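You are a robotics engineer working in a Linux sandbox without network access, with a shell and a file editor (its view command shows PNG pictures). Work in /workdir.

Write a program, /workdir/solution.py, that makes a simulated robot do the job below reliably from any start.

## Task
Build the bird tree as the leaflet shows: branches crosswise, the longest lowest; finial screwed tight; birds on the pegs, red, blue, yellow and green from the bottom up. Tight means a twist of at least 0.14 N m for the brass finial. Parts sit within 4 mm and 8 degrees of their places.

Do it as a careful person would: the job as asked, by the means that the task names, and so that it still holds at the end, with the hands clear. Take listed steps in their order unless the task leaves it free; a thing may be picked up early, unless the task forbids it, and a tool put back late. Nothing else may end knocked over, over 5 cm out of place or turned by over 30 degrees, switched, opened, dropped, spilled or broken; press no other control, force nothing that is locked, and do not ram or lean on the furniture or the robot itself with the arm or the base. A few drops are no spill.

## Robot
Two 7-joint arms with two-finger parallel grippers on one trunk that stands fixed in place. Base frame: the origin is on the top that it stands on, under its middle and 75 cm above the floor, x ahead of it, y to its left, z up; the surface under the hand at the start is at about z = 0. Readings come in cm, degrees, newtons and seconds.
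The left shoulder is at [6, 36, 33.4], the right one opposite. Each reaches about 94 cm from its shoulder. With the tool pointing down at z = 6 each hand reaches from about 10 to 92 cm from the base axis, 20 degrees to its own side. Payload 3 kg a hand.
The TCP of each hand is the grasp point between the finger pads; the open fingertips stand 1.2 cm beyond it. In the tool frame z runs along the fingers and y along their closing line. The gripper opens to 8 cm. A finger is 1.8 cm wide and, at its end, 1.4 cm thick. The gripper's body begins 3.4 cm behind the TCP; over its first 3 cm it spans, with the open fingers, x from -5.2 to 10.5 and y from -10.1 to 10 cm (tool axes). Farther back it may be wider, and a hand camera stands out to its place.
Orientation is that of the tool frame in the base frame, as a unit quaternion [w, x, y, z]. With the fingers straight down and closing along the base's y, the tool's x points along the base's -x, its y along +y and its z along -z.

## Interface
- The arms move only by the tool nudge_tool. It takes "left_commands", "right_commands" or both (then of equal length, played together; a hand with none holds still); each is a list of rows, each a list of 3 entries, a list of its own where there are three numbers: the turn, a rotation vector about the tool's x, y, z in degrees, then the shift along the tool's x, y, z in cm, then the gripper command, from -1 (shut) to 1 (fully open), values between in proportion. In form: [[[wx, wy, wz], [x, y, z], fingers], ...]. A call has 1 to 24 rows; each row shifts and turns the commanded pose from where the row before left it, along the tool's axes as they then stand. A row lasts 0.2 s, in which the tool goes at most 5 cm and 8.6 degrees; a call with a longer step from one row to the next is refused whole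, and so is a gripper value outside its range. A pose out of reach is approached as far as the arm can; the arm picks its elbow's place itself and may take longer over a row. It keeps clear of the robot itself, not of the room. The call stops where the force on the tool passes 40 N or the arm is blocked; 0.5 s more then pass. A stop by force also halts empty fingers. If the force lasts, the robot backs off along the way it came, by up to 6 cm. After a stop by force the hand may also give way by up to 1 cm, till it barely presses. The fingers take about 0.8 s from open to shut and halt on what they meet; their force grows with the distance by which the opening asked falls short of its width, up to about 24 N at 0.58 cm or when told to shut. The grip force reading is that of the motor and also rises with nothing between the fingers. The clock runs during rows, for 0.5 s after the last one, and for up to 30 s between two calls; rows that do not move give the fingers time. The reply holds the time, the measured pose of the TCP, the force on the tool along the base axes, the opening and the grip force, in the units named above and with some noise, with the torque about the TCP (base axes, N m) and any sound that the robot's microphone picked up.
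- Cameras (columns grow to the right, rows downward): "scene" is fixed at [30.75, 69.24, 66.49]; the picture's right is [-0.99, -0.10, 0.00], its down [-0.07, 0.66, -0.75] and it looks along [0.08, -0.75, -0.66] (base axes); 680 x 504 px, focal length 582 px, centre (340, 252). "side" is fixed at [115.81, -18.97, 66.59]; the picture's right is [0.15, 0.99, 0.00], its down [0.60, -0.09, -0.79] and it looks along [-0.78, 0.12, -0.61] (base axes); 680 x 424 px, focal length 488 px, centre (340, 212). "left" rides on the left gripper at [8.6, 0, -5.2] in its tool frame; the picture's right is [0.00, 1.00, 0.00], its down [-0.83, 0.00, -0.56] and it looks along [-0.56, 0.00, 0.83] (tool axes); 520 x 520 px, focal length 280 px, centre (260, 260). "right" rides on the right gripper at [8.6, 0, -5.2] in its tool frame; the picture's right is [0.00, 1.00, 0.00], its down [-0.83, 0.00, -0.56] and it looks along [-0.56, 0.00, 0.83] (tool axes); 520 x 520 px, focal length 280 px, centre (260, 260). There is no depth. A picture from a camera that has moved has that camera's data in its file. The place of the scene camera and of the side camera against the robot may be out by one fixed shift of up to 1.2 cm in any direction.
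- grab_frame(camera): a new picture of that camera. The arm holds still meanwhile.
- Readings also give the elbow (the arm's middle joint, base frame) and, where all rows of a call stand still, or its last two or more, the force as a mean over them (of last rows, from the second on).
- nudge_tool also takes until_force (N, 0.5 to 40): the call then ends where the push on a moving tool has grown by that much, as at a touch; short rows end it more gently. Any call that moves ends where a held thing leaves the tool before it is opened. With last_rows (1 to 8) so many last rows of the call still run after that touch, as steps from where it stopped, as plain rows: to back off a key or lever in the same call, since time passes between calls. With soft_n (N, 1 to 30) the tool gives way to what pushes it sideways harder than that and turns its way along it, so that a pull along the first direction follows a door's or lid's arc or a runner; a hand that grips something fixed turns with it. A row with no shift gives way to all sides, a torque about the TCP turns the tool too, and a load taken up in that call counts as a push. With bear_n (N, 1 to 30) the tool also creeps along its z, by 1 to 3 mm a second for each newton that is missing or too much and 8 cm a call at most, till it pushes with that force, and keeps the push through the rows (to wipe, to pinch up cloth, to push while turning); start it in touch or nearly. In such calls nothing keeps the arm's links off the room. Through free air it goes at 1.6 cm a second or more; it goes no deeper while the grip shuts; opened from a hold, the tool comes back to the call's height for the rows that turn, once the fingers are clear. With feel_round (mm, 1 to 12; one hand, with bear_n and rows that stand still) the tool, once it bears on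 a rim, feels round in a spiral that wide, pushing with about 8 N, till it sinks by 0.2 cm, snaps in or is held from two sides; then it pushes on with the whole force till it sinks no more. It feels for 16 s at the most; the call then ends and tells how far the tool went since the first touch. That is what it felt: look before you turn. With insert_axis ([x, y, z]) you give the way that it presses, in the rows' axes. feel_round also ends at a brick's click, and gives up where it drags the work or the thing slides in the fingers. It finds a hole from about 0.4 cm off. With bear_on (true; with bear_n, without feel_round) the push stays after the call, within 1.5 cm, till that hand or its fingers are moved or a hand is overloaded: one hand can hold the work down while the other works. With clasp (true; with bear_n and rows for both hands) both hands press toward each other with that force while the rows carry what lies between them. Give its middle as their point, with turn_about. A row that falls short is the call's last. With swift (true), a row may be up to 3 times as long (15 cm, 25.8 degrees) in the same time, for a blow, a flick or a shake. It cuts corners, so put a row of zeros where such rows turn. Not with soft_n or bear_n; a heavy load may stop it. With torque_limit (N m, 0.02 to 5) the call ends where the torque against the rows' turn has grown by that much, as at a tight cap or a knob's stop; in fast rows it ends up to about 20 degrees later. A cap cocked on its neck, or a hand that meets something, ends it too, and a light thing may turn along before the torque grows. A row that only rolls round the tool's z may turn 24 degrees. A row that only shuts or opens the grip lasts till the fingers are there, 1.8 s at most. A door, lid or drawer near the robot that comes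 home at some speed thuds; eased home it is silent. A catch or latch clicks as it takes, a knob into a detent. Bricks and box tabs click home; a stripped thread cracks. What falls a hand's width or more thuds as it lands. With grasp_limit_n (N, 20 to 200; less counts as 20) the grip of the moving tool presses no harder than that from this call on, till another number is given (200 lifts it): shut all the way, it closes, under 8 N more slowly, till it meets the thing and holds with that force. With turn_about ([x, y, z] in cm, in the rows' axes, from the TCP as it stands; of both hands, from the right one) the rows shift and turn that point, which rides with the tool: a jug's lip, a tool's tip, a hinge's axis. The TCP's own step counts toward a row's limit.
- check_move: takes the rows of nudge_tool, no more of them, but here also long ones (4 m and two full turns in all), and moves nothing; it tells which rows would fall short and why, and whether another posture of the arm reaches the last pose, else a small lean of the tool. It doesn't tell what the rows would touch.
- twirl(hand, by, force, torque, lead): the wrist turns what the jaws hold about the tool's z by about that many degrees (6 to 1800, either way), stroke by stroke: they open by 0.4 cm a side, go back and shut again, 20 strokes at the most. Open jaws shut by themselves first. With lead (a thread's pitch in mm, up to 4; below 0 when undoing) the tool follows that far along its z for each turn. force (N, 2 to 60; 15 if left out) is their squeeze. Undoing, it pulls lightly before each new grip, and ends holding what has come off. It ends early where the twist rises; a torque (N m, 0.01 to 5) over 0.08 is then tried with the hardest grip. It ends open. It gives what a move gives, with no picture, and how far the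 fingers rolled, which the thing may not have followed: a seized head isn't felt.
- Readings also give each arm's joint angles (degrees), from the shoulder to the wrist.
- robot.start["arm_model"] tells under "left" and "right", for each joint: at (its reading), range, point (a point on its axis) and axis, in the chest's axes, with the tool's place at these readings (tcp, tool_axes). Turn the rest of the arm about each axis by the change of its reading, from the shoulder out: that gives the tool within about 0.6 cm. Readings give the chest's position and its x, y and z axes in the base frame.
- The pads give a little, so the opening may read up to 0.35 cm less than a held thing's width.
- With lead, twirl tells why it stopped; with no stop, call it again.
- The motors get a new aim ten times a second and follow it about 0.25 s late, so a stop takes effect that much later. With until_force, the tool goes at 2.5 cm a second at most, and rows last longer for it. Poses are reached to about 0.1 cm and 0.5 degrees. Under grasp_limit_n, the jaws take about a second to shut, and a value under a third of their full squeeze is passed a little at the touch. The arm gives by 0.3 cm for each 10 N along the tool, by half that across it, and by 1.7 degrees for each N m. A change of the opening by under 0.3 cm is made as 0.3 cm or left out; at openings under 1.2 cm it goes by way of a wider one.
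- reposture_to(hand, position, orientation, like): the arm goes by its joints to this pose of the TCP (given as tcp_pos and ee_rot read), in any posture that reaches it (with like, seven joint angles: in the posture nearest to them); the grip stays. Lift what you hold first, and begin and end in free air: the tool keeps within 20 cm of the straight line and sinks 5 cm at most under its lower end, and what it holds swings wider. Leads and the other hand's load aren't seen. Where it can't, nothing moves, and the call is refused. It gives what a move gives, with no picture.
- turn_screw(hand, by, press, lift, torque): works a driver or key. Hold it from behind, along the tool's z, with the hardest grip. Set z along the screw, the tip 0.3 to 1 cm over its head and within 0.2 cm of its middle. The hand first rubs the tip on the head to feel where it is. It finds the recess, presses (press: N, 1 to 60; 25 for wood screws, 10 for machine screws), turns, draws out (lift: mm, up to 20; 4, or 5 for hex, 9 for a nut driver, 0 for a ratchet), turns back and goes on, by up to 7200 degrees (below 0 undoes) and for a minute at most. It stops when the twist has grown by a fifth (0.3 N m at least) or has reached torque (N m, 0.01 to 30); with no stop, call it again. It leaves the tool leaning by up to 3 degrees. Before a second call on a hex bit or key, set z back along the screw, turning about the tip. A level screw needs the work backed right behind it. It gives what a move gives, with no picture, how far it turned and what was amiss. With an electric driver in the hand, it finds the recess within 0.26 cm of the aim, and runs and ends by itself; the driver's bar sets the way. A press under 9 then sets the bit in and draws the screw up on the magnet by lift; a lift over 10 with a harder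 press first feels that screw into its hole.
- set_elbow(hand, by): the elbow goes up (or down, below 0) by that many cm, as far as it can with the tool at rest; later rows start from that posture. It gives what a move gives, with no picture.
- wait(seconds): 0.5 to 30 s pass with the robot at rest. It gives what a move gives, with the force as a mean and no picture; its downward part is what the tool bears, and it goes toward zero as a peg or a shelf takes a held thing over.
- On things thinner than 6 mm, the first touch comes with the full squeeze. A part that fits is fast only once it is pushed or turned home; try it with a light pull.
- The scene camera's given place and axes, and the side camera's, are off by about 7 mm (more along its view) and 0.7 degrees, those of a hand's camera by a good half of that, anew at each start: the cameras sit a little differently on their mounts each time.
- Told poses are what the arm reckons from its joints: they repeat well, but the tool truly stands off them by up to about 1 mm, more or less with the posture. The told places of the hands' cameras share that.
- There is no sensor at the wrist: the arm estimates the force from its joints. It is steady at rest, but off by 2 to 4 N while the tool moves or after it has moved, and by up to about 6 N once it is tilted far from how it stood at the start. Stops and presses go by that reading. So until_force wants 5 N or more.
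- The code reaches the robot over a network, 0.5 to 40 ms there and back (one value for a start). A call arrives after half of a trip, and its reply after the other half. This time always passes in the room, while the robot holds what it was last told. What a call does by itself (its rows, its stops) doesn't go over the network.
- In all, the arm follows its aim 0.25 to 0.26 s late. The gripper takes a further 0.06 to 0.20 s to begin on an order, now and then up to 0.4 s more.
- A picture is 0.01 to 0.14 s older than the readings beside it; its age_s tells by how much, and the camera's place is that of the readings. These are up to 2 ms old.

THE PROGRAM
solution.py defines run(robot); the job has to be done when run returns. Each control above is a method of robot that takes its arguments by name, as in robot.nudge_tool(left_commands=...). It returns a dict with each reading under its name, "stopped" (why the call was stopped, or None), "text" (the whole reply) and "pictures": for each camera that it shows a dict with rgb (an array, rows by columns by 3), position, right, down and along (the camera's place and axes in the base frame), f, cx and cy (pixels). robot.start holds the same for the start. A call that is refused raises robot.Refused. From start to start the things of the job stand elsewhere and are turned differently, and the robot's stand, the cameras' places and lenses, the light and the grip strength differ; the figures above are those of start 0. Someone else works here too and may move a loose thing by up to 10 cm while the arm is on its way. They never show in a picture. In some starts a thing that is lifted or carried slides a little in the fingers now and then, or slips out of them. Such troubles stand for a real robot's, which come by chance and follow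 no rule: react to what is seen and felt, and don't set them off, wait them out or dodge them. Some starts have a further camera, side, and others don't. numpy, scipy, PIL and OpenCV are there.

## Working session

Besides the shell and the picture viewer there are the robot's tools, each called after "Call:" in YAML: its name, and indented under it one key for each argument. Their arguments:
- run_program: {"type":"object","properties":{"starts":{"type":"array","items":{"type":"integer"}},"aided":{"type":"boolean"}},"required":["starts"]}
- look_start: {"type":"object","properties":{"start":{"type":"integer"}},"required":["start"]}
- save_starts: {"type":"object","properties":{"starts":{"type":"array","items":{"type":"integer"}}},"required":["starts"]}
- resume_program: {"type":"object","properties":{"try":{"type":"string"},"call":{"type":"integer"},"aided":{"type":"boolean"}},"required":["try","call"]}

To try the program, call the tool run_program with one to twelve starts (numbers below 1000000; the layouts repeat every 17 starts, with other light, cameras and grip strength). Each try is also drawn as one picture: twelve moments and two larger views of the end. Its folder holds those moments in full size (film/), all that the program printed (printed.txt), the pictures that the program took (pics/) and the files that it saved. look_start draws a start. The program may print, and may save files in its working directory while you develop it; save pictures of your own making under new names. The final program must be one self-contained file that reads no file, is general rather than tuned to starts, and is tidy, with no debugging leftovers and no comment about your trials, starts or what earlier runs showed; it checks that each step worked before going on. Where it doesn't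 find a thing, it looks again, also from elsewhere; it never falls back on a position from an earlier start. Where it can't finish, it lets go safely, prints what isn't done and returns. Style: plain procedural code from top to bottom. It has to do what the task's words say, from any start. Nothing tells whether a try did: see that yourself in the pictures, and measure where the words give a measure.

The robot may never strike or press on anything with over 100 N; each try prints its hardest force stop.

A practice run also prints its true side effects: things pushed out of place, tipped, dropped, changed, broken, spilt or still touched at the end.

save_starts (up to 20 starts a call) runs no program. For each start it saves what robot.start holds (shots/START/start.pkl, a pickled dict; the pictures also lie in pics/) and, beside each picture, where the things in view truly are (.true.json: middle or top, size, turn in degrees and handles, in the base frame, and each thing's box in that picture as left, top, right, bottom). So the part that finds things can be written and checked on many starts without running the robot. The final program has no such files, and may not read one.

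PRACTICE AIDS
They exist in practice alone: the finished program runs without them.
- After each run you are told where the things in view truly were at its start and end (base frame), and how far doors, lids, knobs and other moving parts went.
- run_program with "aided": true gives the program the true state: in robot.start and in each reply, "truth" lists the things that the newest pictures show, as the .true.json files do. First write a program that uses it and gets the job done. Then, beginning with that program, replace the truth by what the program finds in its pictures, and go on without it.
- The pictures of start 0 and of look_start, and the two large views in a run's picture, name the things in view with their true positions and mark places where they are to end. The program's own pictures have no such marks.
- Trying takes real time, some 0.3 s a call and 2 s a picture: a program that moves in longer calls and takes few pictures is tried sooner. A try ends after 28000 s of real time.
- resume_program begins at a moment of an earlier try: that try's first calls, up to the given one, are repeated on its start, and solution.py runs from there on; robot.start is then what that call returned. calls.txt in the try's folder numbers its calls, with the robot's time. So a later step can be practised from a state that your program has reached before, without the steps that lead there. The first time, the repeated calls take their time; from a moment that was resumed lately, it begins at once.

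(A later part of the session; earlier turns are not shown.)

```bash
cd /workdir; cat src/g_find.py src/h_plan.py
```

```text
# ---------------------------------------------------------------- finding the parts

GRID_STEP = 0.4


def ground_height(points):
    """The height of the table, the board or the base under some points."""
    x, y, _ = np.moveaxis(np.abs(apply(inv(job.site), points)), -1, 0)
    on_board = (x < BOARD_HALF[0]) & (y < BOARD_HALF[1])
    return np.where(np.maximum(x, y) < BASE_HALF, BASE_TOP, BOARD_TOP * on_board)


def locate_leaflet(views):
    """Finds the leaning leaflet by the lines that frame its pictures, and notes it as an obstacle."""
    across, up = np.linspace(-20, 20, 40), np.linspace(1.5, 28.5, 24)
    lines = [(0, y, z) for y in across for z in (0.8, 9.7, 18.5, 27.2)]
    lines += [(0, y, z) for y in (-20.2, -10.1, 0, 10.1, 20.2) for z in up if z < 27 and (z > 9.7 or y < -10 or y > 20)]
    lines = apply(turn("y", -30), np.array(lines))
    ink = []
    for view in views:
        grey = view.rgb.mean(2)
        paper = cv2.morphologyEx(grey, cv2.MORPH_CLOSE, np.ones((7, 7), np.uint8))
        ink.append(np.clip((paper - grey) / 15, 0, 1) * (paper > np.percentile(grey, 65)) * view.free)
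    best = np.array([-17.5, -7.0, 0.0])
    for blur, reach, steps in ((2.5, (5, 13, 7), (21, 41, 11)), (1.0, (0.6, 0.8, 1.2), (9, 9, 9))):
        trials = np.array(list(product(*(np.linspace(b - r, b + r, n) for b, r, n in zip(best, reach, steps)))))
        frames = np.array([job.site @ shift(x, y) @ turn("z", heading) for x, y, heading in trials])
        points = apply(frames, lines)
        match = sum(pick_pixels(cv2.GaussianBlur(marks.astype(np.float32), (0, 0), blur), project(view, points)).mean(1)
                    for view, marks in zip(views, ink))
        best, frame = trials[match.argmax()], frames[match.argmax()]
    job.leaflet = [block((-3, -21.4, -1), (0.3, 21.4, 30.5), frame @ turn("y", -30))]


def top_view(views, kind, height):
    """A grid over the table, at a height above the ground, and how much of a kind's colour the views see there."""
    grid = floor_grid(np.arange(-40, 22, GRID_STEP), np.arange(-60, 59, GRID_STEP), 0)
    grid = apply(job.site, grid)
    grid[..., 2] = ground_height(grid) + height
    seen, coloured = np.zeros((2, *grid.shape[:2]))
    for view in views:
        hidden = np.zeros(view.free.shape, np.uint8)
        for part in job.parts:
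            if part.pose is not None and part.hand is None:
                for piece in part.shape.pieces[:3]:
                    paint_hull(hidden, project(view, apply(part.pose, piece)))
        free = view.free & (hidden == 0)
        pixels = project(view, grid)
        weight = pick_pixels(free, pixels) * (25 / norm(grid - eye_of(view)[:3, 3], axis=2)) ** 3
        seen += weight
        coloured += weight * pick_pixels(kind_mask(view, kind), pixels)
    return grid, (coloured / (seen + 0.15)).astype(np.float32)


def likely_places(grid, colour, outline, count):
    """The places and headings where a patch of colour best matches a part's outline, a bar with round ends."""
    half, radius = outline
    ticks = GRID_STEP * np.arange(-int((half + radius + 2) / GRID_STEP), int((half + radius + 2) / GRID_STEP) + 1)
    headings = np.arange(0, 180, 4) if half else [0]
    matches = []
    for heading in headings:
        along, across, _ = np.moveaxis(np.abs(apply(turn("z", -heading), floor_grid(ticks, ticks, 0))), -1, 0)
        beyond = np.hypot(np.maximum(along - half, 0), across) - radius
        inside, around = beyond < 0, (beyond > 0.5) & (beyond < 1.6)
        zones = [inside, inside & (along >= half - 1), around, around & (along >= half) & (across < radius)]
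        weights = sum(sign * zone / zone.sum() for sign, zone in zip((0.5, 0.5, -0.5, -0.5), zones))
        matches.append(cv2.filter2D(colour, -1, weights.astype(np.float32)))
    match, best = np.max(matches, 0), np.argmax(matches, 0)
    places = []
    while len(places) < count and match.max() > 0.17:
        peak = np.unravel_index(match.argmax(), match.shape)
        places.append((grid[peak], headings[best[peak]] + heading_of(job.site[:, 0])))
        match[norm((grid - grid[peak])[..., :2], axis=2) < 2.2 + half / 4] = 0
    return places


def attitudes(kind, heading):
    """The ways in which a part of a kind may stand, and those in which it may lie or lean."""
    if kind == "stem":
        return [turn("z", heading) @ turn("y", 90)], [turn("z", heading + 180) @ turn("y", 90)]
    if kind == "branch":
        return [turn("z", heading)], [turn("z", heading) @ turn("x", roll) for roll in (-25, 25, -55, 55, -90, 90, 180)]
    rolls = range(0, 360, 30) if kind in BIRD_COLOURS else [0]
    leans = {"spacer": (25, 60, 90), "finial": (30, 90, 120)}.get(kind, (30, 97))
    return [turn("z", roll) for roll in rolls], \
           [turn("z", toward) @ turn("y", lean) @ turn("z", roll) for lean in leans for toward in range(0, 360, 24) for roll in rolls]


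def colour_cover(pieces, poses, views, kind):
    """For each pose, the share of some pieces' outer points that the views see in a kind's colour."""
    points = np.vstack([piece.mean(0) + 0.8 * (piece[::len(piece) // 12 + 1] - piece.mean(0)) for piece in pieces])
    seen, coloured = np.zeros((2, len(poses)))
    for view in views:
        pixels = project(view, apply(poses, points))
        free = pick_pixels(view.free, pixels)
        seen += free.sum(1)
        coloured += (free & pick_pixels(kind_mask(view, kind), pixels)).sum(1)
    return coloured / (seen + 1)


def silhouette_match(shape, pose, views, kind):
    """How well the shape's silhouette and the patch of its colour there overlap, from 0 to 1."""
    shared, either = 0.0, 1.0
    for view in views:
        pieces = [project(view, apply(pose, piece)) for piece in shape.pieces]
        band = int(0.6 * view.focal / norm(centre_of(shape, pose) - eye_of(view)[:3, 3])) + 1
        left, top = np.maximum(np.vstack(pieces).min(0).astype(int) - band, 0)
        right, bottom = np.maximum(np.vstack(pieces).max(0).astype(int) + band, 0)
        free, coloured = (image[top:bottom, left:right] for image in (view.free, kind_mask(view, kind)))
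        if free.size:
            inside = np.zeros(free.shape, np.uint8)
            for piece in pieces:
                paint_hull(inside, piece - (left, top))
            near = cv2.dilate(inside, np.ones((2 * band + 1, 2 * band + 1), np.uint8)) > 0
            shared += (free & coloured & (inside > 0)).sum()
            either += (free & near & (coloured | (inside > 0))).sum()
    return shared / either


def settled(part, pose, views):
    """A loose part's pose, fitted from a guess on, and its match. A round part gets its y axis level."""
    shape, covers = part.shape, covers_for(part, pose)
    upright = lean_of(pose) < 0.1 and not shape.outline[0]
    spread = (0.25, 0.25, 0.3, 2.5, 2.5, 2) if shape.outline[0] else (0.2, 0.2, 0.1, 0, 0, 9) if upright else (0.2, 0.2, 0.2, 9, 9, 9)
    pose, quality = fit_pose(shape, pose, views, spread, part.kind, covers)
    if part.kind == "spacer" and lean_of(pose) > 90:
        pose = pose @ shift(z=SPACER_HEIGHT) @ turn("x", 180)
    if part.kind in ROUND_KINDS:
        pose = shift(*pose[:3, 3]) @ turn("z", 0 if upright else heading_of(pose[:, 2])) @ turn("y", lean_of(pose))
    quality = np.sqrt(quality * silhouette_match(shape, pose, views, part.kind))
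    if part.kind == "stem":
        quality *= 0.85 + 0.25 * colour_cover(shape.pieces[1:], pose[None], views, "finial")[0]
    elif not upright and lean_of(pose) > (100 if part.kind == "branch" else 0):
        quality *= 0.95
    corners = apply(pose, shape.corners)
    sunk = (ground_height(corners) - corners[:, 2]).max()
    return moved(pose, (0, 0, sunk if abs(sunk) < 0.3 else 0)), quality


def best_views(place, views):
    """The nearest views that show a place clearly."""
    around = place + 1.5 * np.array(list(product((-1, 1), (-1, 1), [0])))
    views = [view for view in views if pick_pixels(view.free, project(view, around)).mean() > 0.7]
    views.sort(key=lambda view: norm(eye_of(view)[:3, 3] - place))
    reach = [norm(eye_of(view)[:3, 3] - place) for view in views]
    return [view for k, view in enumerate(views[:3]) if k < 2 or reach[k] < 1.5 * reach[0]]


def grounded(part, centres, turns):
    """The poses in which a part, turned in some ways, rests on the ground with its middle over some points."""
    shape = part.shape
    poses = np.array([shift(*centre) @ np.array(turns) @ shift(*-shape.middle) for centre in centres])
    corners = apply(poses, shape.corners[::len(shape.corners) // 100 + 1])
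    poses[..., 2, 3] += (ground_height(corners) - corners[..., 2]).max(-1) + 0.7 * (part.kind == "stem")
    return poses


def fit_at(part, place, heading, views, tries=2):
    """The best fit of a part at a place and its match, tried from the attitudes that suit its colour, then its edges."""
    shape, views = part.shape, best_views(place, views)
    if len(views) < 2:
        return None, 0.0
    steps = np.array(list(product((0, -0.35, 0.35), (0, -0.35, 0.35), [0])))
    fits = []
    for group in attitudes(part.kind, heading):
        poses = grounded(part, place + steps, group)
        cover = colour_cover(shape.pieces[:3], poses.reshape(-1, 4, 4), views, part.kind).reshape(len(steps), -1)
        poses = poses[cover.argmax(0), np.arange(len(group))][np.argsort(-cover.max(0))[:20]]
        poses = sorted(poses, key=lambda pose: -silhouette_match(shape, pose, views, part.kind))
        fits += [settled(part, pose, views) for pose in poses[:tries]]
    pose = max(fits, key=lambda fit: fit[1])[0]
    standing, lying = attitudes(part.kind, heading_of(pose[:, 2 if part.kind == "stem" else 0]))
    if part.kind in BIRD_COLOURS:
        poses = [*grounded(part, [centre_of(shape, pose)], standing)[0], *(pose @ turn("z", roll) for roll in range(15, 360, 15))]
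    else:
        poses = grounded(part, [centre_of(shape, pose)], standing + lying)[0]
    covers = covers_for(part, pose)
    poses = sorted(poses, key=lambda pose: -edge_match(shape, pose, views, part.kind, covers))
    return max(fits + [settled(part, pose, views) for pose in poses[:tries]], key=lambda fit: fit[1])


def find_parts(parts, views, least=0.5):
    """Gives a pose to each of some parts that the views show; the best matches take their places first."""
    while True:
        lost, fits = [part for part in parts if part.pose is None], []
        for kind, shape in {(part.kind, id(part.shape)): (part.kind, part.shape) for part in lost}.values():
            alike = [part for part in lost if part.kind == kind and part.shape is shape]
            grid, colour = top_view(views, kind, {"branch": 0.7, "stem": 1.2}.get(kind, 1.4))
            for place, heading in likely_places(grid, colour, shape.outline, len(alike) + 2 + 3 * (len(lost) < 4)):
                if not is_taken(place):
                    fits.append((*fit_at(alike[0], place, heading, views), alike))
        job.debug_fits = getattr(job, "debug_fits", []) + fits
        for pose, quality, alike in sorted(fits, key=lambda fit: -fit[1]):
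            free = [part for part in alike if part.pose is None]
            if free and quality > least and not is_taken(centre_of(free[0].shape, pose)):
                free[0].pose, free[0].quality = pose, quality
        if all(part.pose is None for part in lost):
            return


def is_taken(place):
    taken = [box for part in job.parts if part.pose is not None and part.hand is None for box in part_boxes(part, part.pose)]
    return gaps(place[None], taken)[0] < 0.3

# ---------------------------------------------------------------- where each part belongs

JAW_ROOM, LOOK_BACK, AIM_BACK, STEP_ASIDE, HOVER, LONGEST_SLIDE = 0.6, 7.0, 4.0, 1.5, 1.5, 7.0
SHALLOW, DEAD_END = 5.0, 30.0


def mate_of(part):
    """The thing that a part goes into or onto."""
    if part.kind in BIRD_COLOURS:
        return [other for other in job.parts if other.kind == "branch"][part.level]
    return job.base if part.kind == "stem" else job.parts[0]


def seats(part):
    """The poses in which a part is in its place, and how far above them it begins to go on."""
    mate, quarters = mate_of(part).pose, [turn("z", angle) for angle in range(0, 360, 90)]
    if part.kind == "stem":
        return mate @ shift(z=STEM_FOOT) @ np.array(quarters), BASE_TOP - STEM_FOOT
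    if part.kind in BIRD_COLOURS:
        forward = turn("z", heading_of(job.site[:, 0]) - heading_of(mate[:, 0]))
        pegs = [mate @ peg @ forward for peg in mate_of(part).shape.pegs]
        perched = [other.pose[:3, 3] for other in job.parts if other.kind == part.kind and other.built and other is not part]
        return np.array([peg for peg in pegs if all(norm(peg[:3, 3] - foot) > 4 for foot in perched)]), PEG_HEIGHT
    height = BASE_TOP - STEM_FOOT + part.level * (SPACER_HEIGHT + BRANCH_THICKNESS)
    turns = [turn("z", angle) for angle in range(0, 360, 15)]
    if part.kind == "finial":
        height = STEM_WOOD
    elif part.kind == "branch":
        height, turns = height + SPACER_HEIGHT, quarters[1 - part.level % 2::2]
    else:
        turns = turns[::2] + [about @ shift(z=SPACER_HEIGHT) @ turn("x", 180) for about in turns[::2]]
    return mate @ shift(z=height) @ np.array(turns), STEM_LENGTH - height


# ---------------------------------------------------------------- choosing a grasp

def stem_grasps():
    """Each grasp is: how the part turns as the jaws close, the tool's pose on it then, its width there and a cost."""
    for roll, z, side, pitch, back in product((-14, -7, 0, 7, 14), (7, 10, 13), range(0, 360, 90), range(-120, -50, 10), (0.2, 0.5, 0.8)):
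        yield (turn("z", roll), shift(z=z) @ pointing(side, pitch) @ shift(z=-back), 1.18,
               abs(roll) / 25 + abs(z - 10) / 10 + abs(pitch + 70) / 60 + back)


def branch_grasps(shape):
    """By the hub, across an arm, over an arm's faces when it lies on its side, or by a peg."""
    spots = [x for x in (0, -2.7, 2.7, -4.5, 4.5, -6.5, 6.5) if abs(x) < shape.outline[0]]
    holds = [(shift(x, 0, z), 1.8 if x else 2.8, abs(x) / 4 + z - 1.4) for x in spots for z in (1.4, 1.7)]
    holds += [(shift(x, 0, 0.5) @ turn("x", side) @ shift(z=z), 1.0, abs(x) / 4 + z + 1)
              for x in (-3.2, 3.2) for side in (-90, 90) for z in (0, 0.6, 1.2)]
    for roll, (hold, width, cost), side, pitch in product((0, -9, 9, -18, 18), holds, (0, 180), range(-50, 40, 10)):
        yield shift(z=0.5) @ turn("x", roll) @ shift(z=-0.5), hold @ pointing(side, pitch), width, cost + abs(roll) / 22
    for peg, side in product(shape.pegs, range(45, 405, 45)):
        yield np.eye(4), peg @ shift(z=1.55) @ pointing(side), 0.36, SHALLOW + 2 * abs(np.cos(np.radians(side)))


def round_grasps(width, holds, step):
    """Across the axis, at some heights on it and with the tool drawn back by some way."""
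    for (z, back), side, pitch in product(holds, np.arange(0, 360, step), np.arange(-180, 180, 7.5)):
        yield (np.eye(4), shift(z=z) @ pointing(side, pitch) @ shift(z=-back), width,
               back / 2 + abs(z - holds[0][0]) / 3 + SHALLOW * (back > 1))


def end_grasps(length):
    """From end to end, for a part that lies against something."""
    for side, flip, pitch, back in product(range(0, 360, 15), (0, 180), (-30, 0, 20), (0.1, 0.6)):
        yield np.eye(4), shift(z=length / 2) @ turn("z", side) @ turn("x", 90) @ pointing(flip, pitch) @ shift(z=-back), length, SHALLOW + 0.5


def bird_grasps(shape):
    """By the body where the fingers miss the tail, from tail to breast, or by the head."""
    body = list(round_grasps(2.75, [(1.1, 0.35), (1.1, 0.7), (1.4, 0.45), (0.65, 0.1), (1.1, 1.15), (0.65, 1.15)], 7.5))
    gap = least_gap(inv(np.array([grasp[1] for grasp in body])), clustered(skin(shape.boxes[2], 0.2)), finger_boxes(2.75))
    yield from (grasp for grasp, room in zip(body, gap) if room > 0.08)
    for off, flip, pitch, back in product(np.arange(-22.5, 23, 7.5), (90, 270), np.arange(-135, 136, 7.5), (0, 0.4, 0.8)):
        yield (np.eye(4), shift(-0.4, 0, 1.85) @ turn("z", off) @ turn("y", -7) @ pointing(flip, pitch) @ shift(z=-back), 3.5,
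               1 + abs(off) / 12 + back)
    for side, flip, pitch in product(range(-45, 46, 15), (0, 180), range(-30, 31, 15)):
        yield np.eye(4), shift(0.3, 0, 2.84) @ pointing(side + flip, pitch) @ shift(z=-0.75), 1.74, SHALLOW + 1 + abs(pitch) / 60
    yield from end_grasps(3.7)


def grasps_of(part):
    """A table of the grasps in which the hand is clear of the part itself.

    Those that cost SHALLOW or more are only good for moving it to a better spot.
    """
    shape = part.shape
    if not hasattr(shape, "grasps"):
        if part.kind == "spacer":
            found = [*round_grasps(3.0, [(1.6, 0.1), (2.2, 0.1), (1.0, 0.1), (1.6, 0.6), (2.2, 0.6), (1.6, 1.1)], 30), *end_grasps(3.2)]
        elif part.kind == "finial":
            found = round_grasps(2.42, [(0.8, 0.3), (0.8, 0.65), (1.35, 0.4), (0.8, 1.05), (0.8, 1.35), (1.5, 1.05)], 15)
        else:
            found = stem_grasps() if part.kind == "stem" else branch_grasps(shape) if part.kind == "branch" else bird_grasps(shape)
        roll, tool, width, cost = map(np.array, zip(*found))
        clear = np.min([least_gap(tool, job.body[hand], shape.boxes) for hand in HANDS], 0) > 0.35
        shape.grasps = np.rec.fromarrays([roll @ tool, tool, width, cost], dtype=[
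            ("taken", float, (4, 4)), ("held", float, (4, 4)), ("width", float), ("cost", float)])[clear]
    return shape.grasps


def committed(part):
    """Whether a part is in the hand, so that a little less room and reach will do than a new plan asks for."""
    return part.hand is not None


def room_for(hand, part, tools, widths, steps):
    """The least room that the opened hand has at some poses, each shifted by some steps along its own axes.

    Below zero it has too little. The part that it works on is not in its way.
    """
    boxes, room, slack = obstacles(hand, part), np.full(len(tools), 2.0), 0.15 * committed(part)
    ground, things = boxes[:len(job.ground)], boxes[len(job.ground):]
    for width in np.unique(widths):
        fingers = clustered(finger_points(width + JAW_ROOM))
        for step, (cloud, near, margin, gain) in product(steps, [(fingers, ground, 0.12, 20), (job.body[hand], ground, 0.3, 2),
                                                                 (job.body[hand], things, 0.6, 1), (fingers, things, 0.25, 2)]):
            some = np.flatnonzero((widths == width) & (room > 0))
            room[some] = np.minimum(room[some], gain * (least_gap(tools[some] @ shift(*step), cloud, near) - margin + slack))
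    return room


def sidesteps(back):
    """The least steps from a part to where the hand looks at it from either side."""
    return [(0, side * STEP_ASIDE, -back) for side in (-1, 1)]


def way_out(back):
    return [(0, 0, -z) for z in np.arange(0, back, 2)] + sidesteps(back)


def tightness(room):
    return np.where(room > 0, 0.35 / (np.abs(room) + 0.25), np.inf)


def with_reach(hand, part, tools, cost, back):
    """Costs of tool poses with that of the arm's posture added, infinite where it does not get there or has failed twice."""
    failures = sum((norm((tools - pose)[:, :3, 3], axis=1) < 3) & (norm((tools - pose)[:, :3, :3], axis=(1, 2)) < 0.45)
                   for who, pose in job.failed if who == hand)
    cost = cost + np.where(failures > 1, np.inf, 2 * failures)
    some = np.flatnonzero(np.isfinite(cost))
    if len(some):
        keys = np.hstack([np.round(tools[some, :3, 3] / 2.5), np.round(tools[some, :3, :2].reshape(-1, 6) * 4)])
        _, first, alike = np.unique(keys + 0.0, axis=0, return_index=True, return_inverse=True)
        least_ease = 0.45 - 0.35 * committed(part)
        postures, effort = best_postures(hand, tools[some[first]], least_ease, sidesteps(back))
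        cost[some] += effort[alike.ravel()]
        some, postures = some[np.isfinite(cost[some])], postures[alike.ravel()][np.isfinite(cost[some])]
        if len(some):
            postures, ease = solve_arm(hand, tools[some], postures)
            cost[some[(ease < 0.7 * least_ease) | (arm_gap(hand, postures) < 1 + least_ease)]] = np.inf
    return cost


def ground_costs(hand, part, tools, widths):
    """What it costs to take up or put down a part with the tool at some poses."""
    cost = np.full(len(tools), np.inf)
    down = np.flatnonzero(tools[:, 2, 2] < -0.45)
    cost[down] = tightness(room_for(hand, part, tools[down], widths[down], way_out(LOOK_BACK))) + 1 + tools[down, 2, 2]
    return with_reach(hand, part, tools, cost, LOOK_BACK)


def raised(tools, seat, height):
    """Tool poses shifted along the way in which a part goes onto its seat."""
    tools = np.array(tools)
    tools[..., :3, 3] += np.multiply.outer(height, seat[:3, 2])
    return tools


def mount_costs(hand, part, held, widths):
    """For each way to hold a part and each of its seats: the cost, and how high above the seat it is let go."""
    poses, entry = seats(part)
    tools = (poses @ held[:, None]).reshape(-1, 4, 4)
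    keys = np.column_stack([tools[:, :3].reshape(-1, 12), np.repeat(widths, len(poses))]).round(2)
    _, first, alike = np.unique(keys + 0.0, axis=0, return_index=True, return_inverse=True)
    tools, widths = tools[first], np.repeat(widths, len(poses))[first]
    room, drop = np.where(tools[:, 2, 2] < 0.2, 2.5, -1.0), np.full(len(tools), np.inf)
    if part.kind == "finial":
        room[tools[:, :3, 2] @ poses[0, :3, 2] > -0.9985] = -1
    some = np.flatnonzero(room > 0)
    room[some] = room_for(hand, part, raised(tools[some], poses[0], entry + HOVER), widths[some], way_out(AIM_BACK))
    cost = np.full(len(tools), np.inf)
    highest = min(LONGEST_SLIDE, max(entry - 3, 0)) if part.kind in ("spacer", "branch") else 0.5 * (part.kind == "finial")
    for height in sorted({*np.arange(0, entry + 1, 1.0), highest})[::-1]:
        some = np.flatnonzero(room > 0)
        lowered = raised(tools[some], poses[0], height)
        room[some] = np.minimum(room[some], room_for(hand, part, lowered, widths[some], [(0, 0, 0)]))
        if height <= highest:
            here = tightness(np.minimum(room[some], room_for(hand, part, lowered, widths[some], way_out(AIM_BACK)[1:])))
            better = here + 0.15 * height < cost[some]
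            cost[some[better]], drop[some[better]] = here[better] + 0.15 * height, height
    cost = with_reach(hand, part, raised(tools, poses[0], entry + HOVER), cost + 0.8 * np.maximum(0.5 - tools[:, 2, 0], 0), AIM_BACK)
    return cost[alike].reshape(len(held), len(poses)), drop[alike].reshape(len(held), len(poses))


def free_spots(part):
    """Clear places on the board, well apart from each other, the roomiest first."""
    spots = apply(job.site, floor_grid(np.array([-9.0, -4, 0, 4, 10.5]), np.arange(-38.0, 39, 4), BOARD_TOP).reshape(-1, 3))
    room = gaps(spots[:, None] + [(0, 0, 2), (0, 0, 8)], obstacles("left", part)[2:]).min(1)
    merit = np.where(room > 4, np.minimum(room, 11) - norm(spots[:, :2] - (48, 0), axis=1) / 7, -np.inf)
    chosen = []
    while len(chosen) < 3 and np.isfinite(merit.max()):
        chosen.append(spots[merit.argmax()])
        merit[norm(spots - chosen[-1], axis=1) < 9] = -np.inf
    return chosen


def ways_to_rest(part, upright):
    """Each way is: how the part comes to rest, how far it is tilted off that when let go, and how high.

    A part that is let go a little tilted rights itself. A lying bird may be rolled to get its tail out of the way.
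    """
    if upright:
        tilts = {"stem": [], "branch": [0]}.get(part.kind, [0, -6, 6, -12, 12, -18, 18, -24, 24])
        return [(np.eye(4), tilt, 0.05) for tilt in tilts]
    rolls = (0, -27, 27) if part.kind in BIRD_COLOURS and lean_of(part.pose) > 60 else [0]
    return [(moved(part.pose, -part.pose[:3, 3]) @ turn("z", roll), 0, height) for roll in rolls for height in (0.1, 0.7)]


def resting_poses(part, spot, attitude):
    lowest = apply(attitude, part.shape.corners - part.shape.middle)[:, 2].min()
    turns = np.array([turn("z", angle) for angle in range(0, 360, 30)])
    return shift(*spot) @ shift(z=-lowest) @ turns @ attitude @ shift(*-part.shape.middle)


def useful_grasps(part, spot, attitude):
    """For each hand, the best grasps on a part that rests in the open, and what it costs to go on from them."""
    key, pose = tuple(attitude[:3, :3].round(1).ravel()), resting_poses(part, np.array([150, 0, 0]), attitude)[0]
    if key not in job.worked_out:
        grasps = grasps_of(part)
        grasps = grasps[((pose @ grasps.taken)[:, 2, 2] < -0.6) & (grasps.cost < SHALLOW)]
        grasps = grasps[room_for("left", part, pose @ grasps.taken, grasps.width, [(0, 0, 0)]) > 0]
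        job.worked_out[key] = []
        for hand in HANDS:
            cost = mount_costs(hand, part, grasps.held, grasps.width)[0].min(1, initial=np.inf)
            if lean_of(attitude) > 10:
                some = np.argsort(grasps.cost + 8 * grasps.held[:, 2, 2])[:30]
                cost[some] = np.minimum(cost[some], putting_costs(hand, part, grasps.held[some], grasps.width[some], spot, True)[0])
            best = np.argsort(cost + grasps.cost)[:min(25, np.isfinite(cost).sum())]
            job.worked_out[key].append((hand, grasps[best], (cost + grasps.cost)[best]))
    return job.worked_out[key]


def onward_costs(part, spot, attitude):
    """For each resting pose on a spot, what it costs to get the part from there onto its seat."""
    key, poses = (*attitude[:3, :3].round(1).ravel(), *spot.round()), resting_poses(part, spot, attitude)
    if key not in job.worked_out:
        least = np.full(len(poses), DEAD_END)
        for hand, grasps, cost in useful_grasps(part, spot, attitude):
            tools = (poses[:, None] @ grasps.taken).reshape(-1, 4, 4)
            cost = cost + ground_costs(hand, part, tools, np.tile(grasps.width, len(poses))).reshape(len(poses), len(grasps))
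            least = np.minimum(least, cost.min(1, initial=np.inf))
        body = clustered(np.vstack([skin(box, 1) for box in part.shape.boxes]))
        job.worked_out[key] = np.where(least_gap(poses, body, obstacles("left", part)[2:]) > 1.5, least, np.inf)
    return job.worked_out[key]


def putting_costs(hand, part, held, widths, spot, upright):
    """For each way to hold a part: the least cost to leave it on a spot and go on from there, and the tool's pose."""
    best, chosen = np.full(len(held), np.inf), np.array(held)
    for attitude, tilt, height in ways_to_rest(part, upright):
        poses, costs = resting_poses(part, spot, attitude), onward_costs(part, spot, attitude) + abs(tilt) / 6 + 2 * height
        some = np.flatnonzero(best > 2 + costs.min())
        if len(some):
            tools = poses[:, None] @ np.array([spin(tilt * tool[:3, 1]) @ tool for tool in held[some]])
            tools[..., 2, 3] += spot[2] + height - apply(tools[0] @ inv(held[some]), part.shape.corners)[..., 2].min(1)
            cost = ground_costs(hand, part, tools.reshape(-1, 4, 4), np.tile(widths[some], len(poses)))
            cost = cost.reshape(len(poses), -1) + costs[:, None]
            better = cost.min(0) < best[some]
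            best[some[better]] = cost.min(0)[better]
            chosen[some[better]] = tools[cost.argmin(0), np.arange(len(some))][better]
    return best, chosen


def stopovers(part):
    """Where and whether upright to put a part down for a new grasp, the better choices first."""
    return [(spot, upright) for upright, spot in product((True, False), free_spots(part))]


def choose_grasp(part, hands, like=None):
    """The hand and grasp with which a loose part gets onto its seat, or else onto a spot from which it does.

    With like, only grasps that are turned much like that pose count.
    """
    options = []
    for hand in hands:
        grasps = grasps_of(part)
        if like is not None:
            grasps = grasps[norm(rotation_between(like, part.pose @ grasps.taken), axis=1) < 20]
        cost = ground_costs(hand, part, part.pose @ grasps.taken, grasps.width) + grasps.cost
        options.append((hand, grasps[np.isfinite(cost)], cost[np.isfinite(cost)]))
    best = (np.inf, None, None)
    for spot, upright in [(None, None)] + stopovers(part):
        for hand, grasps, cost in options:
            if spot is None:
                some = np.flatnonzero(grasps.cost < SHALLOW)
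            else:
                some = np.argsort(cost + 5 * upright * np.maximum(grasps.held[:, 2, 2], -0.75))[:40]
            if len(some):
                grasps = grasps[some]
                cost = cost[some] + (mount_costs(hand, part, grasps.held, grasps.width)[0].min(1) if spot is None
                                     else putting_costs(hand, part, grasps.held, grasps.width, spot, upright)[0])
                best = min(best, (cost.min(), hand, grasps[cost.argmin()]), key=lambda option: option[0])
        if best[0] < DEAD_END:
            break
    job.debug_plan = (best[0], upright, spot)
    return best[1:]


def choose_stopover(part):
    """The tool's pose for putting a held part down and whether it then stands; no pose if there is no room."""
    best = (np.inf, None, None)
    for spot, upright in stopovers(part):
        cost, tools = putting_costs(part.hand, part, inv(part.in_hand)[None], np.array([part.width]), spot, upright)
        best = min(best, (cost[0], tools[0], upright), key=lambda option: option[0])
        if best[0] < DEAD_END:
            break
    return best[1:]
```

```bash
cd /workdir; cat src/i_act.py
```

```text
# ---------------------------------------------------------------- keeping track of the parts

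GOOD_MATCH, FAIR_MATCH = 0.68, 0.55


def shows(part, pose, view):
    """Whether a picture has a clear sight of a part's middle."""
    middle = centre_of(part.shape, pose)[None]
    seen = apply(inv(eye_of(view)), middle)
    hidden = any(crossing(seen, np.zeros(3), box_planes(box))[1][0] for box in covers_for(part, pose)(view))
    return not hidden and pick_pixels(view.free, project(view, middle))[0]


def lose(part, place):
    part.hand, part.pose, part.built, part.last_place = None, None, False, place


def refit(part, views):
    """Fits a loose part anew to close pictures; it counts as lost if it is not there any more."""
    place, heading = centre_of(part.shape, part.pose), heading_of(part.pose[:, 2 if part.kind == "stem" else 0])
    fit = settled(part, part.pose, views)
    if fit[1] < GOOD_MATCH:
        fit = max(fit, fit_at(part, place, heading, views), key=lambda fit: fit[1])
    part.pose = fit[0]
    if fit[1] < FAIR_MATCH:
        lose(part, place)


def update_surroundings(target, views):
    """Fits a part anew, and with it those near by that have been moved."""
    middle = centre_of(target.shape, target.pose)
    refit(target, views)
    for part in job.parts:
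        if part is not target and part.pose is not None and not part.built and norm(centre_of(part.shape, part.pose) - middle) < 16:
            clear = [view for view in views if shows(part, part.pose, view)]
            if len(clear) == len(views) and colour_cover(part.shape.pieces[:1], part.pose[None], views, part.kind)[0] < 0.25:
                refit(part, views)
    find_parts(job.parts, views, GOOD_MATCH)


def search(part):
    """Looks for a lost part: first where it was last, then all over the table, then from in between."""
    around = floor_grid(np.array([-6.0, 6]), np.array([-6.0, 6]), 0).reshape(-1, 3) + part.last_place * (1, 1, 0)
    views = []
    for spots in (list(around), table_spots((-9, 11), (-36, -18, 0, 18, 36)),
                  table_spots((-20, 1, 18), (-48, -27, -9, 9, 27, 48))):
        views += views_of_table(spots, 28)
        find_parts(job.parts, views, FAIR_MATCH)
        if part.pose is not None:
            return
    raise Failure("the %s was not found" % part.name)


def check_hold(part):
    if job.now[part.hand + "_width"] < 0.6 * part.width:
        lose(part, tool_pose(part.hand)[:3, 3])
        raise Setback("it slipped out of the fingers")


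def fit_held(part, start, views, spread):
    """A held part's pose in the hand, fitted from a guess on, with its match and how swollen it looks."""
    covers = covers_for(part, views[0].tool @ start)
    pivot = shift(*centre_of(part.shape, start) * (part.shape.outline[0] == 0))

    def posed(numbers):
        return pivot @ nudge(numbers[:6] * spread[:6]) @ inv(pivot) @ start

    def placing(numbers, view):
        return inv(eye_of(view)) @ view.tool @ posed(numbers) @ swell(part.shape, (part.swelling or 0) + numbers[6] * spread[6])

    numbers, quality, _ = fit_edges(part.shape, placing, 7, views, part.kind, covers)
    return posed(numbers), quality, (part.swelling or 0) + numbers[6] * spread[6]


def fit_in_hand(part, views):
    """Fits a held part to its hand's pictures; it stays near where it was unless it has plainly slid or turned."""
    check_hold(part)
    swelling = 1.0 if part.swelling is None else 0.3
    narrow, wide = (0.07, 0.05, 0.07, 1.2, 1.5, 2, swelling), (0.4, 0.08, 0.4, 3, 8, 5, 0.3)
    pose, quality, swelling = fit_held(part, part.in_hand, views, narrow)
    pivot, down = shift(*centre_of(part.shape, pose) * (part.shape.outline[0] == 0)), -views[0].tool[2, :3] * (1, 0, 1)
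    starts = [pose, moved(pose, down), *(pivot @ turn("y", angle) @ inv(pivot) @ pose for angle in (-14, 14))]
    other = max((fit_held(part, start, views, wide) for start in starts), key=lambda fit: fit[1])[0]
    other, better, _ = fit_held(part, other, views, (0.2, 0.05, 0.2, 1.2, 3, 2, 0.3))
    if better > quality + 0.06:
        pose, quality = other, better
    elif part.swelling is None:
        part.swelling = swelling
    if part.kind == "stem":
        pose = pose @ turn("z", (heading_of(pose[1]) + 45) % 90 - 45)  # The flat pads square it up.
    part.in_hand = pose
    return quality


def fit_mate(part, views):
    """Fits the thing that a part is to go on to the pictures of the hand that brings it."""
    mate = mate_of(part)
    tilt = 3.0 if sum(other.built for other in job.parts if other.kind == part.kind) == 1 else 1.0
    spread = {None: (0.1, 0.1, 0.05, 0, 0, 0.3), "stem": (0.15, 0.15, 0.07, 0.8, 0.8, 2), "branch": (0.15, 0.15, 0.12, 0.5, tilt, 2.5)}
    pose, quality = fit_pose(mate.shape, mate.seat, views, spread[mate.kind], mate.kind, covers_for(mate, mate.seat))
    if quality > 0.4:
        mate.pose = pose
    return quality


# ---------------------------------------------------------------- taking hold and letting go

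def move(hand, goal, pace=4.0):
    stopped = slide(hand, goal, pace)
    if stopped:
        raise Setback(stopped)


def feel_to(hand, goal, pace, force):
    """Moves toward a pose till something is touched; tells how far short of it that was."""
    stopped = slide(hand, goal, pace, until_force=force)
    if stopped and "left the tool" in stopped:
        raise Setback(stopped)
    return norm(goal[:3, 3] - tool_pose(hand)[:3, 3]) if stopped else 0.0


def withdraw(hand, distance):
    """Takes the hand away from what it is close to, upward or backward, whichever leaves more room."""
    job.moving, tool = hand, job.aim[hand]
    ways = [up * np.array([0, 0, 1]) - (1 - up) * tool[:3, 2] for up in (1, 0.5, 0)]
    paths = [np.array([moved(tool, way / norm(way) * step) for step in np.linspace(0, distance, 7)[1:]]) for way in ways]
    cloud, boxes = carried_cloud(hand), obstacles(hand)
    move(hand, max(paths, key=lambda path: -np.exp(-4 * least_gap(path, cloud, boxes)).sum())[-1], 1.5)


def views_beside(hand, tool, back):
    """Pictures from either side, some way behind a pose that the tool is to reach."""
    park(HANDS[hand == "left"])
    steps, cloud, boxes = sidesteps(back), carried_cloud(hand), obstacles(hand)
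    for side, more in product((0, 1), (1.5, 2.1)):
        wider = list(steps)
        wider[side] = sidesteps(back)[side] * np.array([1, more, 1])
        roomy = least_gap(tool[None] @ shift(*wider[side]), cloud, boxes)[0] > 0.9
        if roomy and np.isfinite(best_postures(hand, tool[None], 0.3, wider)[1][0]):
            steps = wider
    go_to(hand, tool, steps)
    first = look(hand)
    move(hand, tool @ shift(*steps[1]))
    return [first, look(hand)]


def widest_opening(hand, part, tool, width):
    """How far the jaws can open round a part without touching anything else."""
    more = np.array([0, 0.3, 0.6, 0.9, 1.2])
    room = room_for(hand, part, np.array([tool] * len(more)), width + more, [(0, 0, 0), (0, 0, -2), (0, 0, -4)])
    return width + JAW_ROOM + more[room > 0.7 * min(room[0], 0.4)].max(initial=0)


def pick_up(part):
    """Chooses a grasp, looks at the part from just behind it, takes it and lifts it."""
    hand, grasp = choose_grasp(part, HANDS)
    if hand is None:
        job.failed = []
        lose(part, centre_of(part.shape, part.pose))
        raise Setback("there is no room to take it")
    tool = part.pose @ grasp.taken
    set_opening(hand, widest_opening(hand, part, tool, grasp.width))
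    update_surroundings(part, views_beside(hand, tool, LOOK_BACK))
    if part.pose is None:
        raise Setback("it is not where it was")
    _, grasp = choose_grasp(part, [hand], like=tool)
    if grasp is None or norm((part.pose @ grasp.taken - tool)[:3, 3]) > 2.5:
        raise Setback("it lies otherwise than it did")
    tool = part.pose @ grasp.taken
    opening = widest_opening(hand, part, tool, grasp.width)
    if abs(opening - job.now[hand + "_width"]) > 0.25:
        set_opening(hand, opening)
    move(hand, tool @ shift(z=1 - LOOK_BACK))
    if feel_to(hand, tool, 0.5, 7) > 0.35:
        raise Setback("the hand met something on its way")
    reached = tool_pose(hand)
    if abs(set_opening(hand, 0) + 0.12 - grasp.width) > min(0.35, 0.55 * grasp.width):
        set_opening(hand, opening)
        raise Setback("the jaws did not close on it as they should")
    part.hand, part.width, part.in_hand, part.swelling, part.misses = hand, grasp.width, inv(grasp.held), None, 0
    part.in_hand[[0, 2], 3] += (inv(reached) @ tool)[[0, 2], 3]
    withdraw(hand, 3)
    fit_in_hand(part, [look(hand)])


def let_go(part, back):
    """Opens the jaws and backs off."""
    hand, tool = part.hand, job.aim[part.hand]
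    set_opening(hand, widest_opening(hand, part, tool, part.width))
    part.hand, part.pose = None, tool @ part.in_hand
    move(hand, tool @ shift(z=-back), 1.0)


def put_down(part):
    """Puts a held part on a free spot of the board, upright if the grasp allows."""
    hand, (tool, upright) = part.hand, choose_stopover(part)
    if tool is None:
        raise Setback("there is no room to put it down")
    go_to(hand, tool, [(0, 0, -4)])
    move(hand, tool @ shift(z=-1.5))
    check_hold(part)
    feel_to(hand, tool, 0.25, 5)
    let_go(part, LOOK_BACK)
    if upright:
        part.pose = shift(*part.pose[:2, 3], BOARD_TOP) @ turn("z", heading_of(part.pose[:, 0]))


# ---------------------------------------------------------------- putting a part in its place

THREAD_PITCH, TIGHT_TWIST, LEAST_TURNS = 1.0, 0.2, 4.5


def choose_seat(part, like=None):
    """The best seat for a held part and the height above it to let go at, or None. With like, one near that seat."""
    poses = seats(part)[0]
    cost, drop = (values[0] for values in mount_costs(part.hand, part, inv(part.in_hand)[None], np.array([part.width])))
    if like is not None:
        cost[(norm(rotation_between(like, poses), axis=1) > 20) | (norm(poses[:, :3, 3] - like[:3, 3], axis=1) > 2)] = np.inf
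    return (poses[cost.argmin()], drop[cost.argmin()]) if np.isfinite(cost.min()) else (None, None)


def height_above(part, seat, axis):
    return ((tool_pose(part.hand) @ part.in_hand - seat)[:3, 3]) @ axis[:3, 2]


def has_turned(part, view):
    """Whether a held part has plainly given way in the fingers; only then is its new place noted."""
    before = part.in_hand
    quality = fit_in_hand(part, [view])
    twist = rotation_between(before, part.in_hand)[:2 if part.kind in ROUND_KINDS else 3]
    slid = norm(centre_of(part.shape, part.in_hand) - centre_of(part.shape, before))
    if quality > 0.45 and (norm(twist) > 9 or slid > 0.55):
        return True
    part.in_hand = before
    return False


def branch_sag(bird, seat, view):
    """How far a lowered bird has pushed its branch down, which it does when it misses the peg."""
    branch = mate_of(bird)
    pose = fit_pose(branch.shape, branch.pose, [view], (0.05, 0.05, 0.03, 0.3, 3, 0.7), "branch", covers_for(branch, branch.pose))[0]
    return (seat - pose @ inv(branch.pose) @ seat)[2, 3]


def trial_seats(part, seat):
    """A seat, then ever farther places on a spiral round it; the close-fitting stem is also turned a little."""
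    spacing, count, twist = (0.043, 30, 1.3) if part.kind == "stem" else (0.09, 12, 0)
    return [moved(seat, turn("z", 137.5 * k)[:3, 0] * spacing * np.sqrt(k)) @ turn("z", twist * ((k + 1) % 3 - 1))
            for k in range(count)]


def thread_on(part, seat, drop):
    """Lowers a held part onto its mate, and tries again close by when it meets a rim."""
    hand, (poses, entry) = part.hand, seats(part)
    axis = poses[0]
    engaged = {"stem": entry - 0.6, "spacer": entry - 1.3, "branch": entry - 1.3, "finial": entry + 0.1}.get(part.kind, 0.35)
    for trial in trial_seats(part, seat):
        aim = trial @ inv(part.in_hand)
        move(hand, raised(aim, axis, entry + 0.4), 1.0)
        feel_to(hand, raised(aim, axis, max(drop, engaged - 0.5, 0.05)), 0.15, 5)
        if height_above(part, seat, axis) < engaged:
            view = look(hand)
            if has_turned(part, view):
                break
            if part.kind not in BIRD_COLOURS or branch_sag(part, seat, view) < 0.55:
                if drop < engaged - 0.5:
                    feel_to(hand, raised(aim, axis, drop), 0.3, 8)
                return
        move(hand, raised(aim, axis, entry + 0.4), 1.0)
    move(hand, raised(aim, axis, entry + HOVER), 1.0)
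    part.misses += 1
    raise Setback("it would not go on")


def twirl(hand, by, **options):
    """Turns the finial along its thread; tells how far, and why that ended early, if so."""
    reply = call("twirl", hand=hand, by=by, force=20, lead=np.sign(by) * THREAD_PITCH, **options)
    job.aim[hand], job.grip[hand] = tool_pose(hand), job.now[hand + "_width"] / 4 - 1
    return reply.get("fingers rolled", 0), reply["stopped"] or ""


def screw_tight(part):
    """Turns the finial till it is tight after enough turns; where it binds early, backs it off and starts again."""
    hand, turned = part.hand, 0
    for _ in range(9):
        rolled, stopped = twirl(hand, 720, torque=TIGHT_TWIST)
        turned += rolled
        if "rose to the torque" in stopped and turned > 360 * LEAST_TURNS:
            return
        if stopped and rolled < 45:
            twirl(hand, -min(turned + 90, 1800))
            turned = 0
    let_go(part, AIM_BACK)
    raise Failure("the finial does not screw down tight")


def is_seated(part, views):
    """Whether some pictures show a part on its seat."""
    fit_mate(part, views)
    seat = mate_of(part).pose @ inv(mate_of(part).seat) @ part.seat
    spread = (0.15, 0.15, 0.25, 2, 2, 0 if part.kind in ROUND_KINDS else 4)
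    pose, quality = fit_pose(part.shape, seat, views, spread, part.kind, covers_for(part, seat))
    off = norm(centre_of(part.shape, pose) - centre_of(part.shape, seat))
    return quality > FAIR_MATCH - 0.1 * (part.kind == "stem") and off < 0.4 and norm(rotation_between(seat, pose)[:2]) < 8


def confirm(part, hand):
    """Looks at a part's seat from one side after another till it is seen there."""
    part.pose, part.built = part.seat, True
    poses = view_poses(centre_of(part.shape, part.seat), 20, range(0, 360, 30), (-60, -45))
    extra, views = np.zeros(len(poses)), []
    for hand in [hand] * 4 + [HANDS[hand == "left"]] * 3:
        view = look_from(hand, poses, extra)
        if view is not None:
            views.append(view)
            extra += np.where(norm(rotation_between(view.tool, poses), axis=1) < 40, np.inf, 0)
            if len(views) > 1 and is_seated(part, views[-2:]):
                return
    lose(part, part.seat[:3, 3])
    raise Setback("it is not seen in its place")


def mount(part):
    """Puts a held part in its place; false if it is not held in a way that allows that."""
    hand = part.hand
    seat, drop = choose_seat(part)
    if seat is None or part.misses > 1:
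        return False
    poses, entry = seats(part)
    views = views_beside(hand, raised(seat @ inv(part.in_hand), poses[0], entry + HOVER), AIM_BACK)
    fit_in_hand(part, views)
    fit_mate(part, views)
    seat, drop = choose_seat(part, like=seat)
    if seat is None:
        raise Setback("it cannot go on as it is held")
    hover = raised(seat @ inv(part.in_hand), poses[0], entry + HOVER)
    move(hand, hover @ shift(z=-AIM_BACK))
    move(hand, hover, 1.5)
    thread_on(part, seat, -0.3 if part.kind == "stem" else drop)
    if part.kind == "finial":
        screw_tight(part)
    let_go(part, AIM_BACK)
    if part.kind in ("stem", *ROUND_KINDS):
        seat = seats(part)[0][0]
    part.seat = mate_of(part).seat @ inv(mate_of(part).pose) @ seat
    confirm(part, hand)
    return True


# ---------------------------------------------------------------- the job

def recover(part):
    """After a setback: notes a lost part and takes the hand out of any tight spot."""
    hand = job.moving
    try:
        if part.hand is not None:
            check_hold(part)
    except Setback:
        set_opening(hand, 4)
    if part.pose is not None and job.tried:
        job.failed.append(job.tried)
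    if least_gap(job.aim[hand][None], carried_cloud(hand), obstacles(hand))[0] < 1:
        withdraw(hand, 4)


def install(part):
    """Works on a part till it is seen in its place."""
    job.worked_out, job.failed, troubled = {}, [], False
    for _ in range(22):
        try:
            if troubled:
                recover(part)
            troubled = False
            if part.hand is None and part.pose is None:
                search(part)
            if part.hand is None:
                pick_up(part)
            if mount(part):
                return
            put_down(part)
        except Setback as trouble:
            print("%s: %s" % (part.name, trouble))
            troubled = True
    raise Failure("the %s could not be put on" % part.name)


def prepare():
    views = get_bearings()
    job.parts = kit()
    find_parts(job.parts, views)
    job.unseen = []


def take_awkward_first(part):
    """Of the loose parts that are just like one, lets the one that leans most be the next."""
    alike = [other for other in job.parts if other.kind == part.kind and other.shape is part.shape and not other.built]
    other = max(alike, key=lambda other: -1 if other.pose is None else lean_of(other.pose) // 15)
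    part.pose, other.pose = other.pose, part.pose


def look_over():
    """Looks at every bird again; one that has come off no longer counts as built."""
    for part in job.parts:
        if part.kind in BIRD_COLOURS:
            try:
                confirm(part, job.moving)
            except Setback as trouble:
                print("%s: %s" % (part.name, trouble))


def build():
    for _ in range(3):
        for part in job.parts:
            if not part.built:
                take_awkward_first(part)
                install(part)
        look_over()
        if all(part.built for part in job.parts):
            return


def clear_away(hand):
    """Sets down what a hand still holds, if need be right below it, and takes the arm to its rest."""
    for part in [part for part in job.parts if part.hand == hand]:
        try:
            put_down(part)
        except Setback:
            slide(hand, shift(z=-job.aim[hand][2, 3]) @ job.aim[hand], 0.5, until_force=5)
            set_opening(hand, part.width + 1.5)
            part.hand, part.pose = None, job.aim[hand] @ part.in_hand
            withdraw(hand, LOOK_BACK)
    park(hand)


def run(robot):
    wake_up(robot)
    try:
        prepare()
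        build()
    except (Setback, Failure) as trouble:
        print("Giving up: %s." % trouble)
    for hand in sorted(HANDS, key=lambda hand: hand != job.moving):
        try:
            clear_away(hand)
        except Setback as trouble:
            print("The %s arm stays where it is: %s." % (hand, trouble))
    missing = [part.name for part in job.parts if not part.built] if job.parts else ["the whole tree"]
    print("Not done: %s." % ", ".join(missing) if missing else "The bird tree is built.")
```

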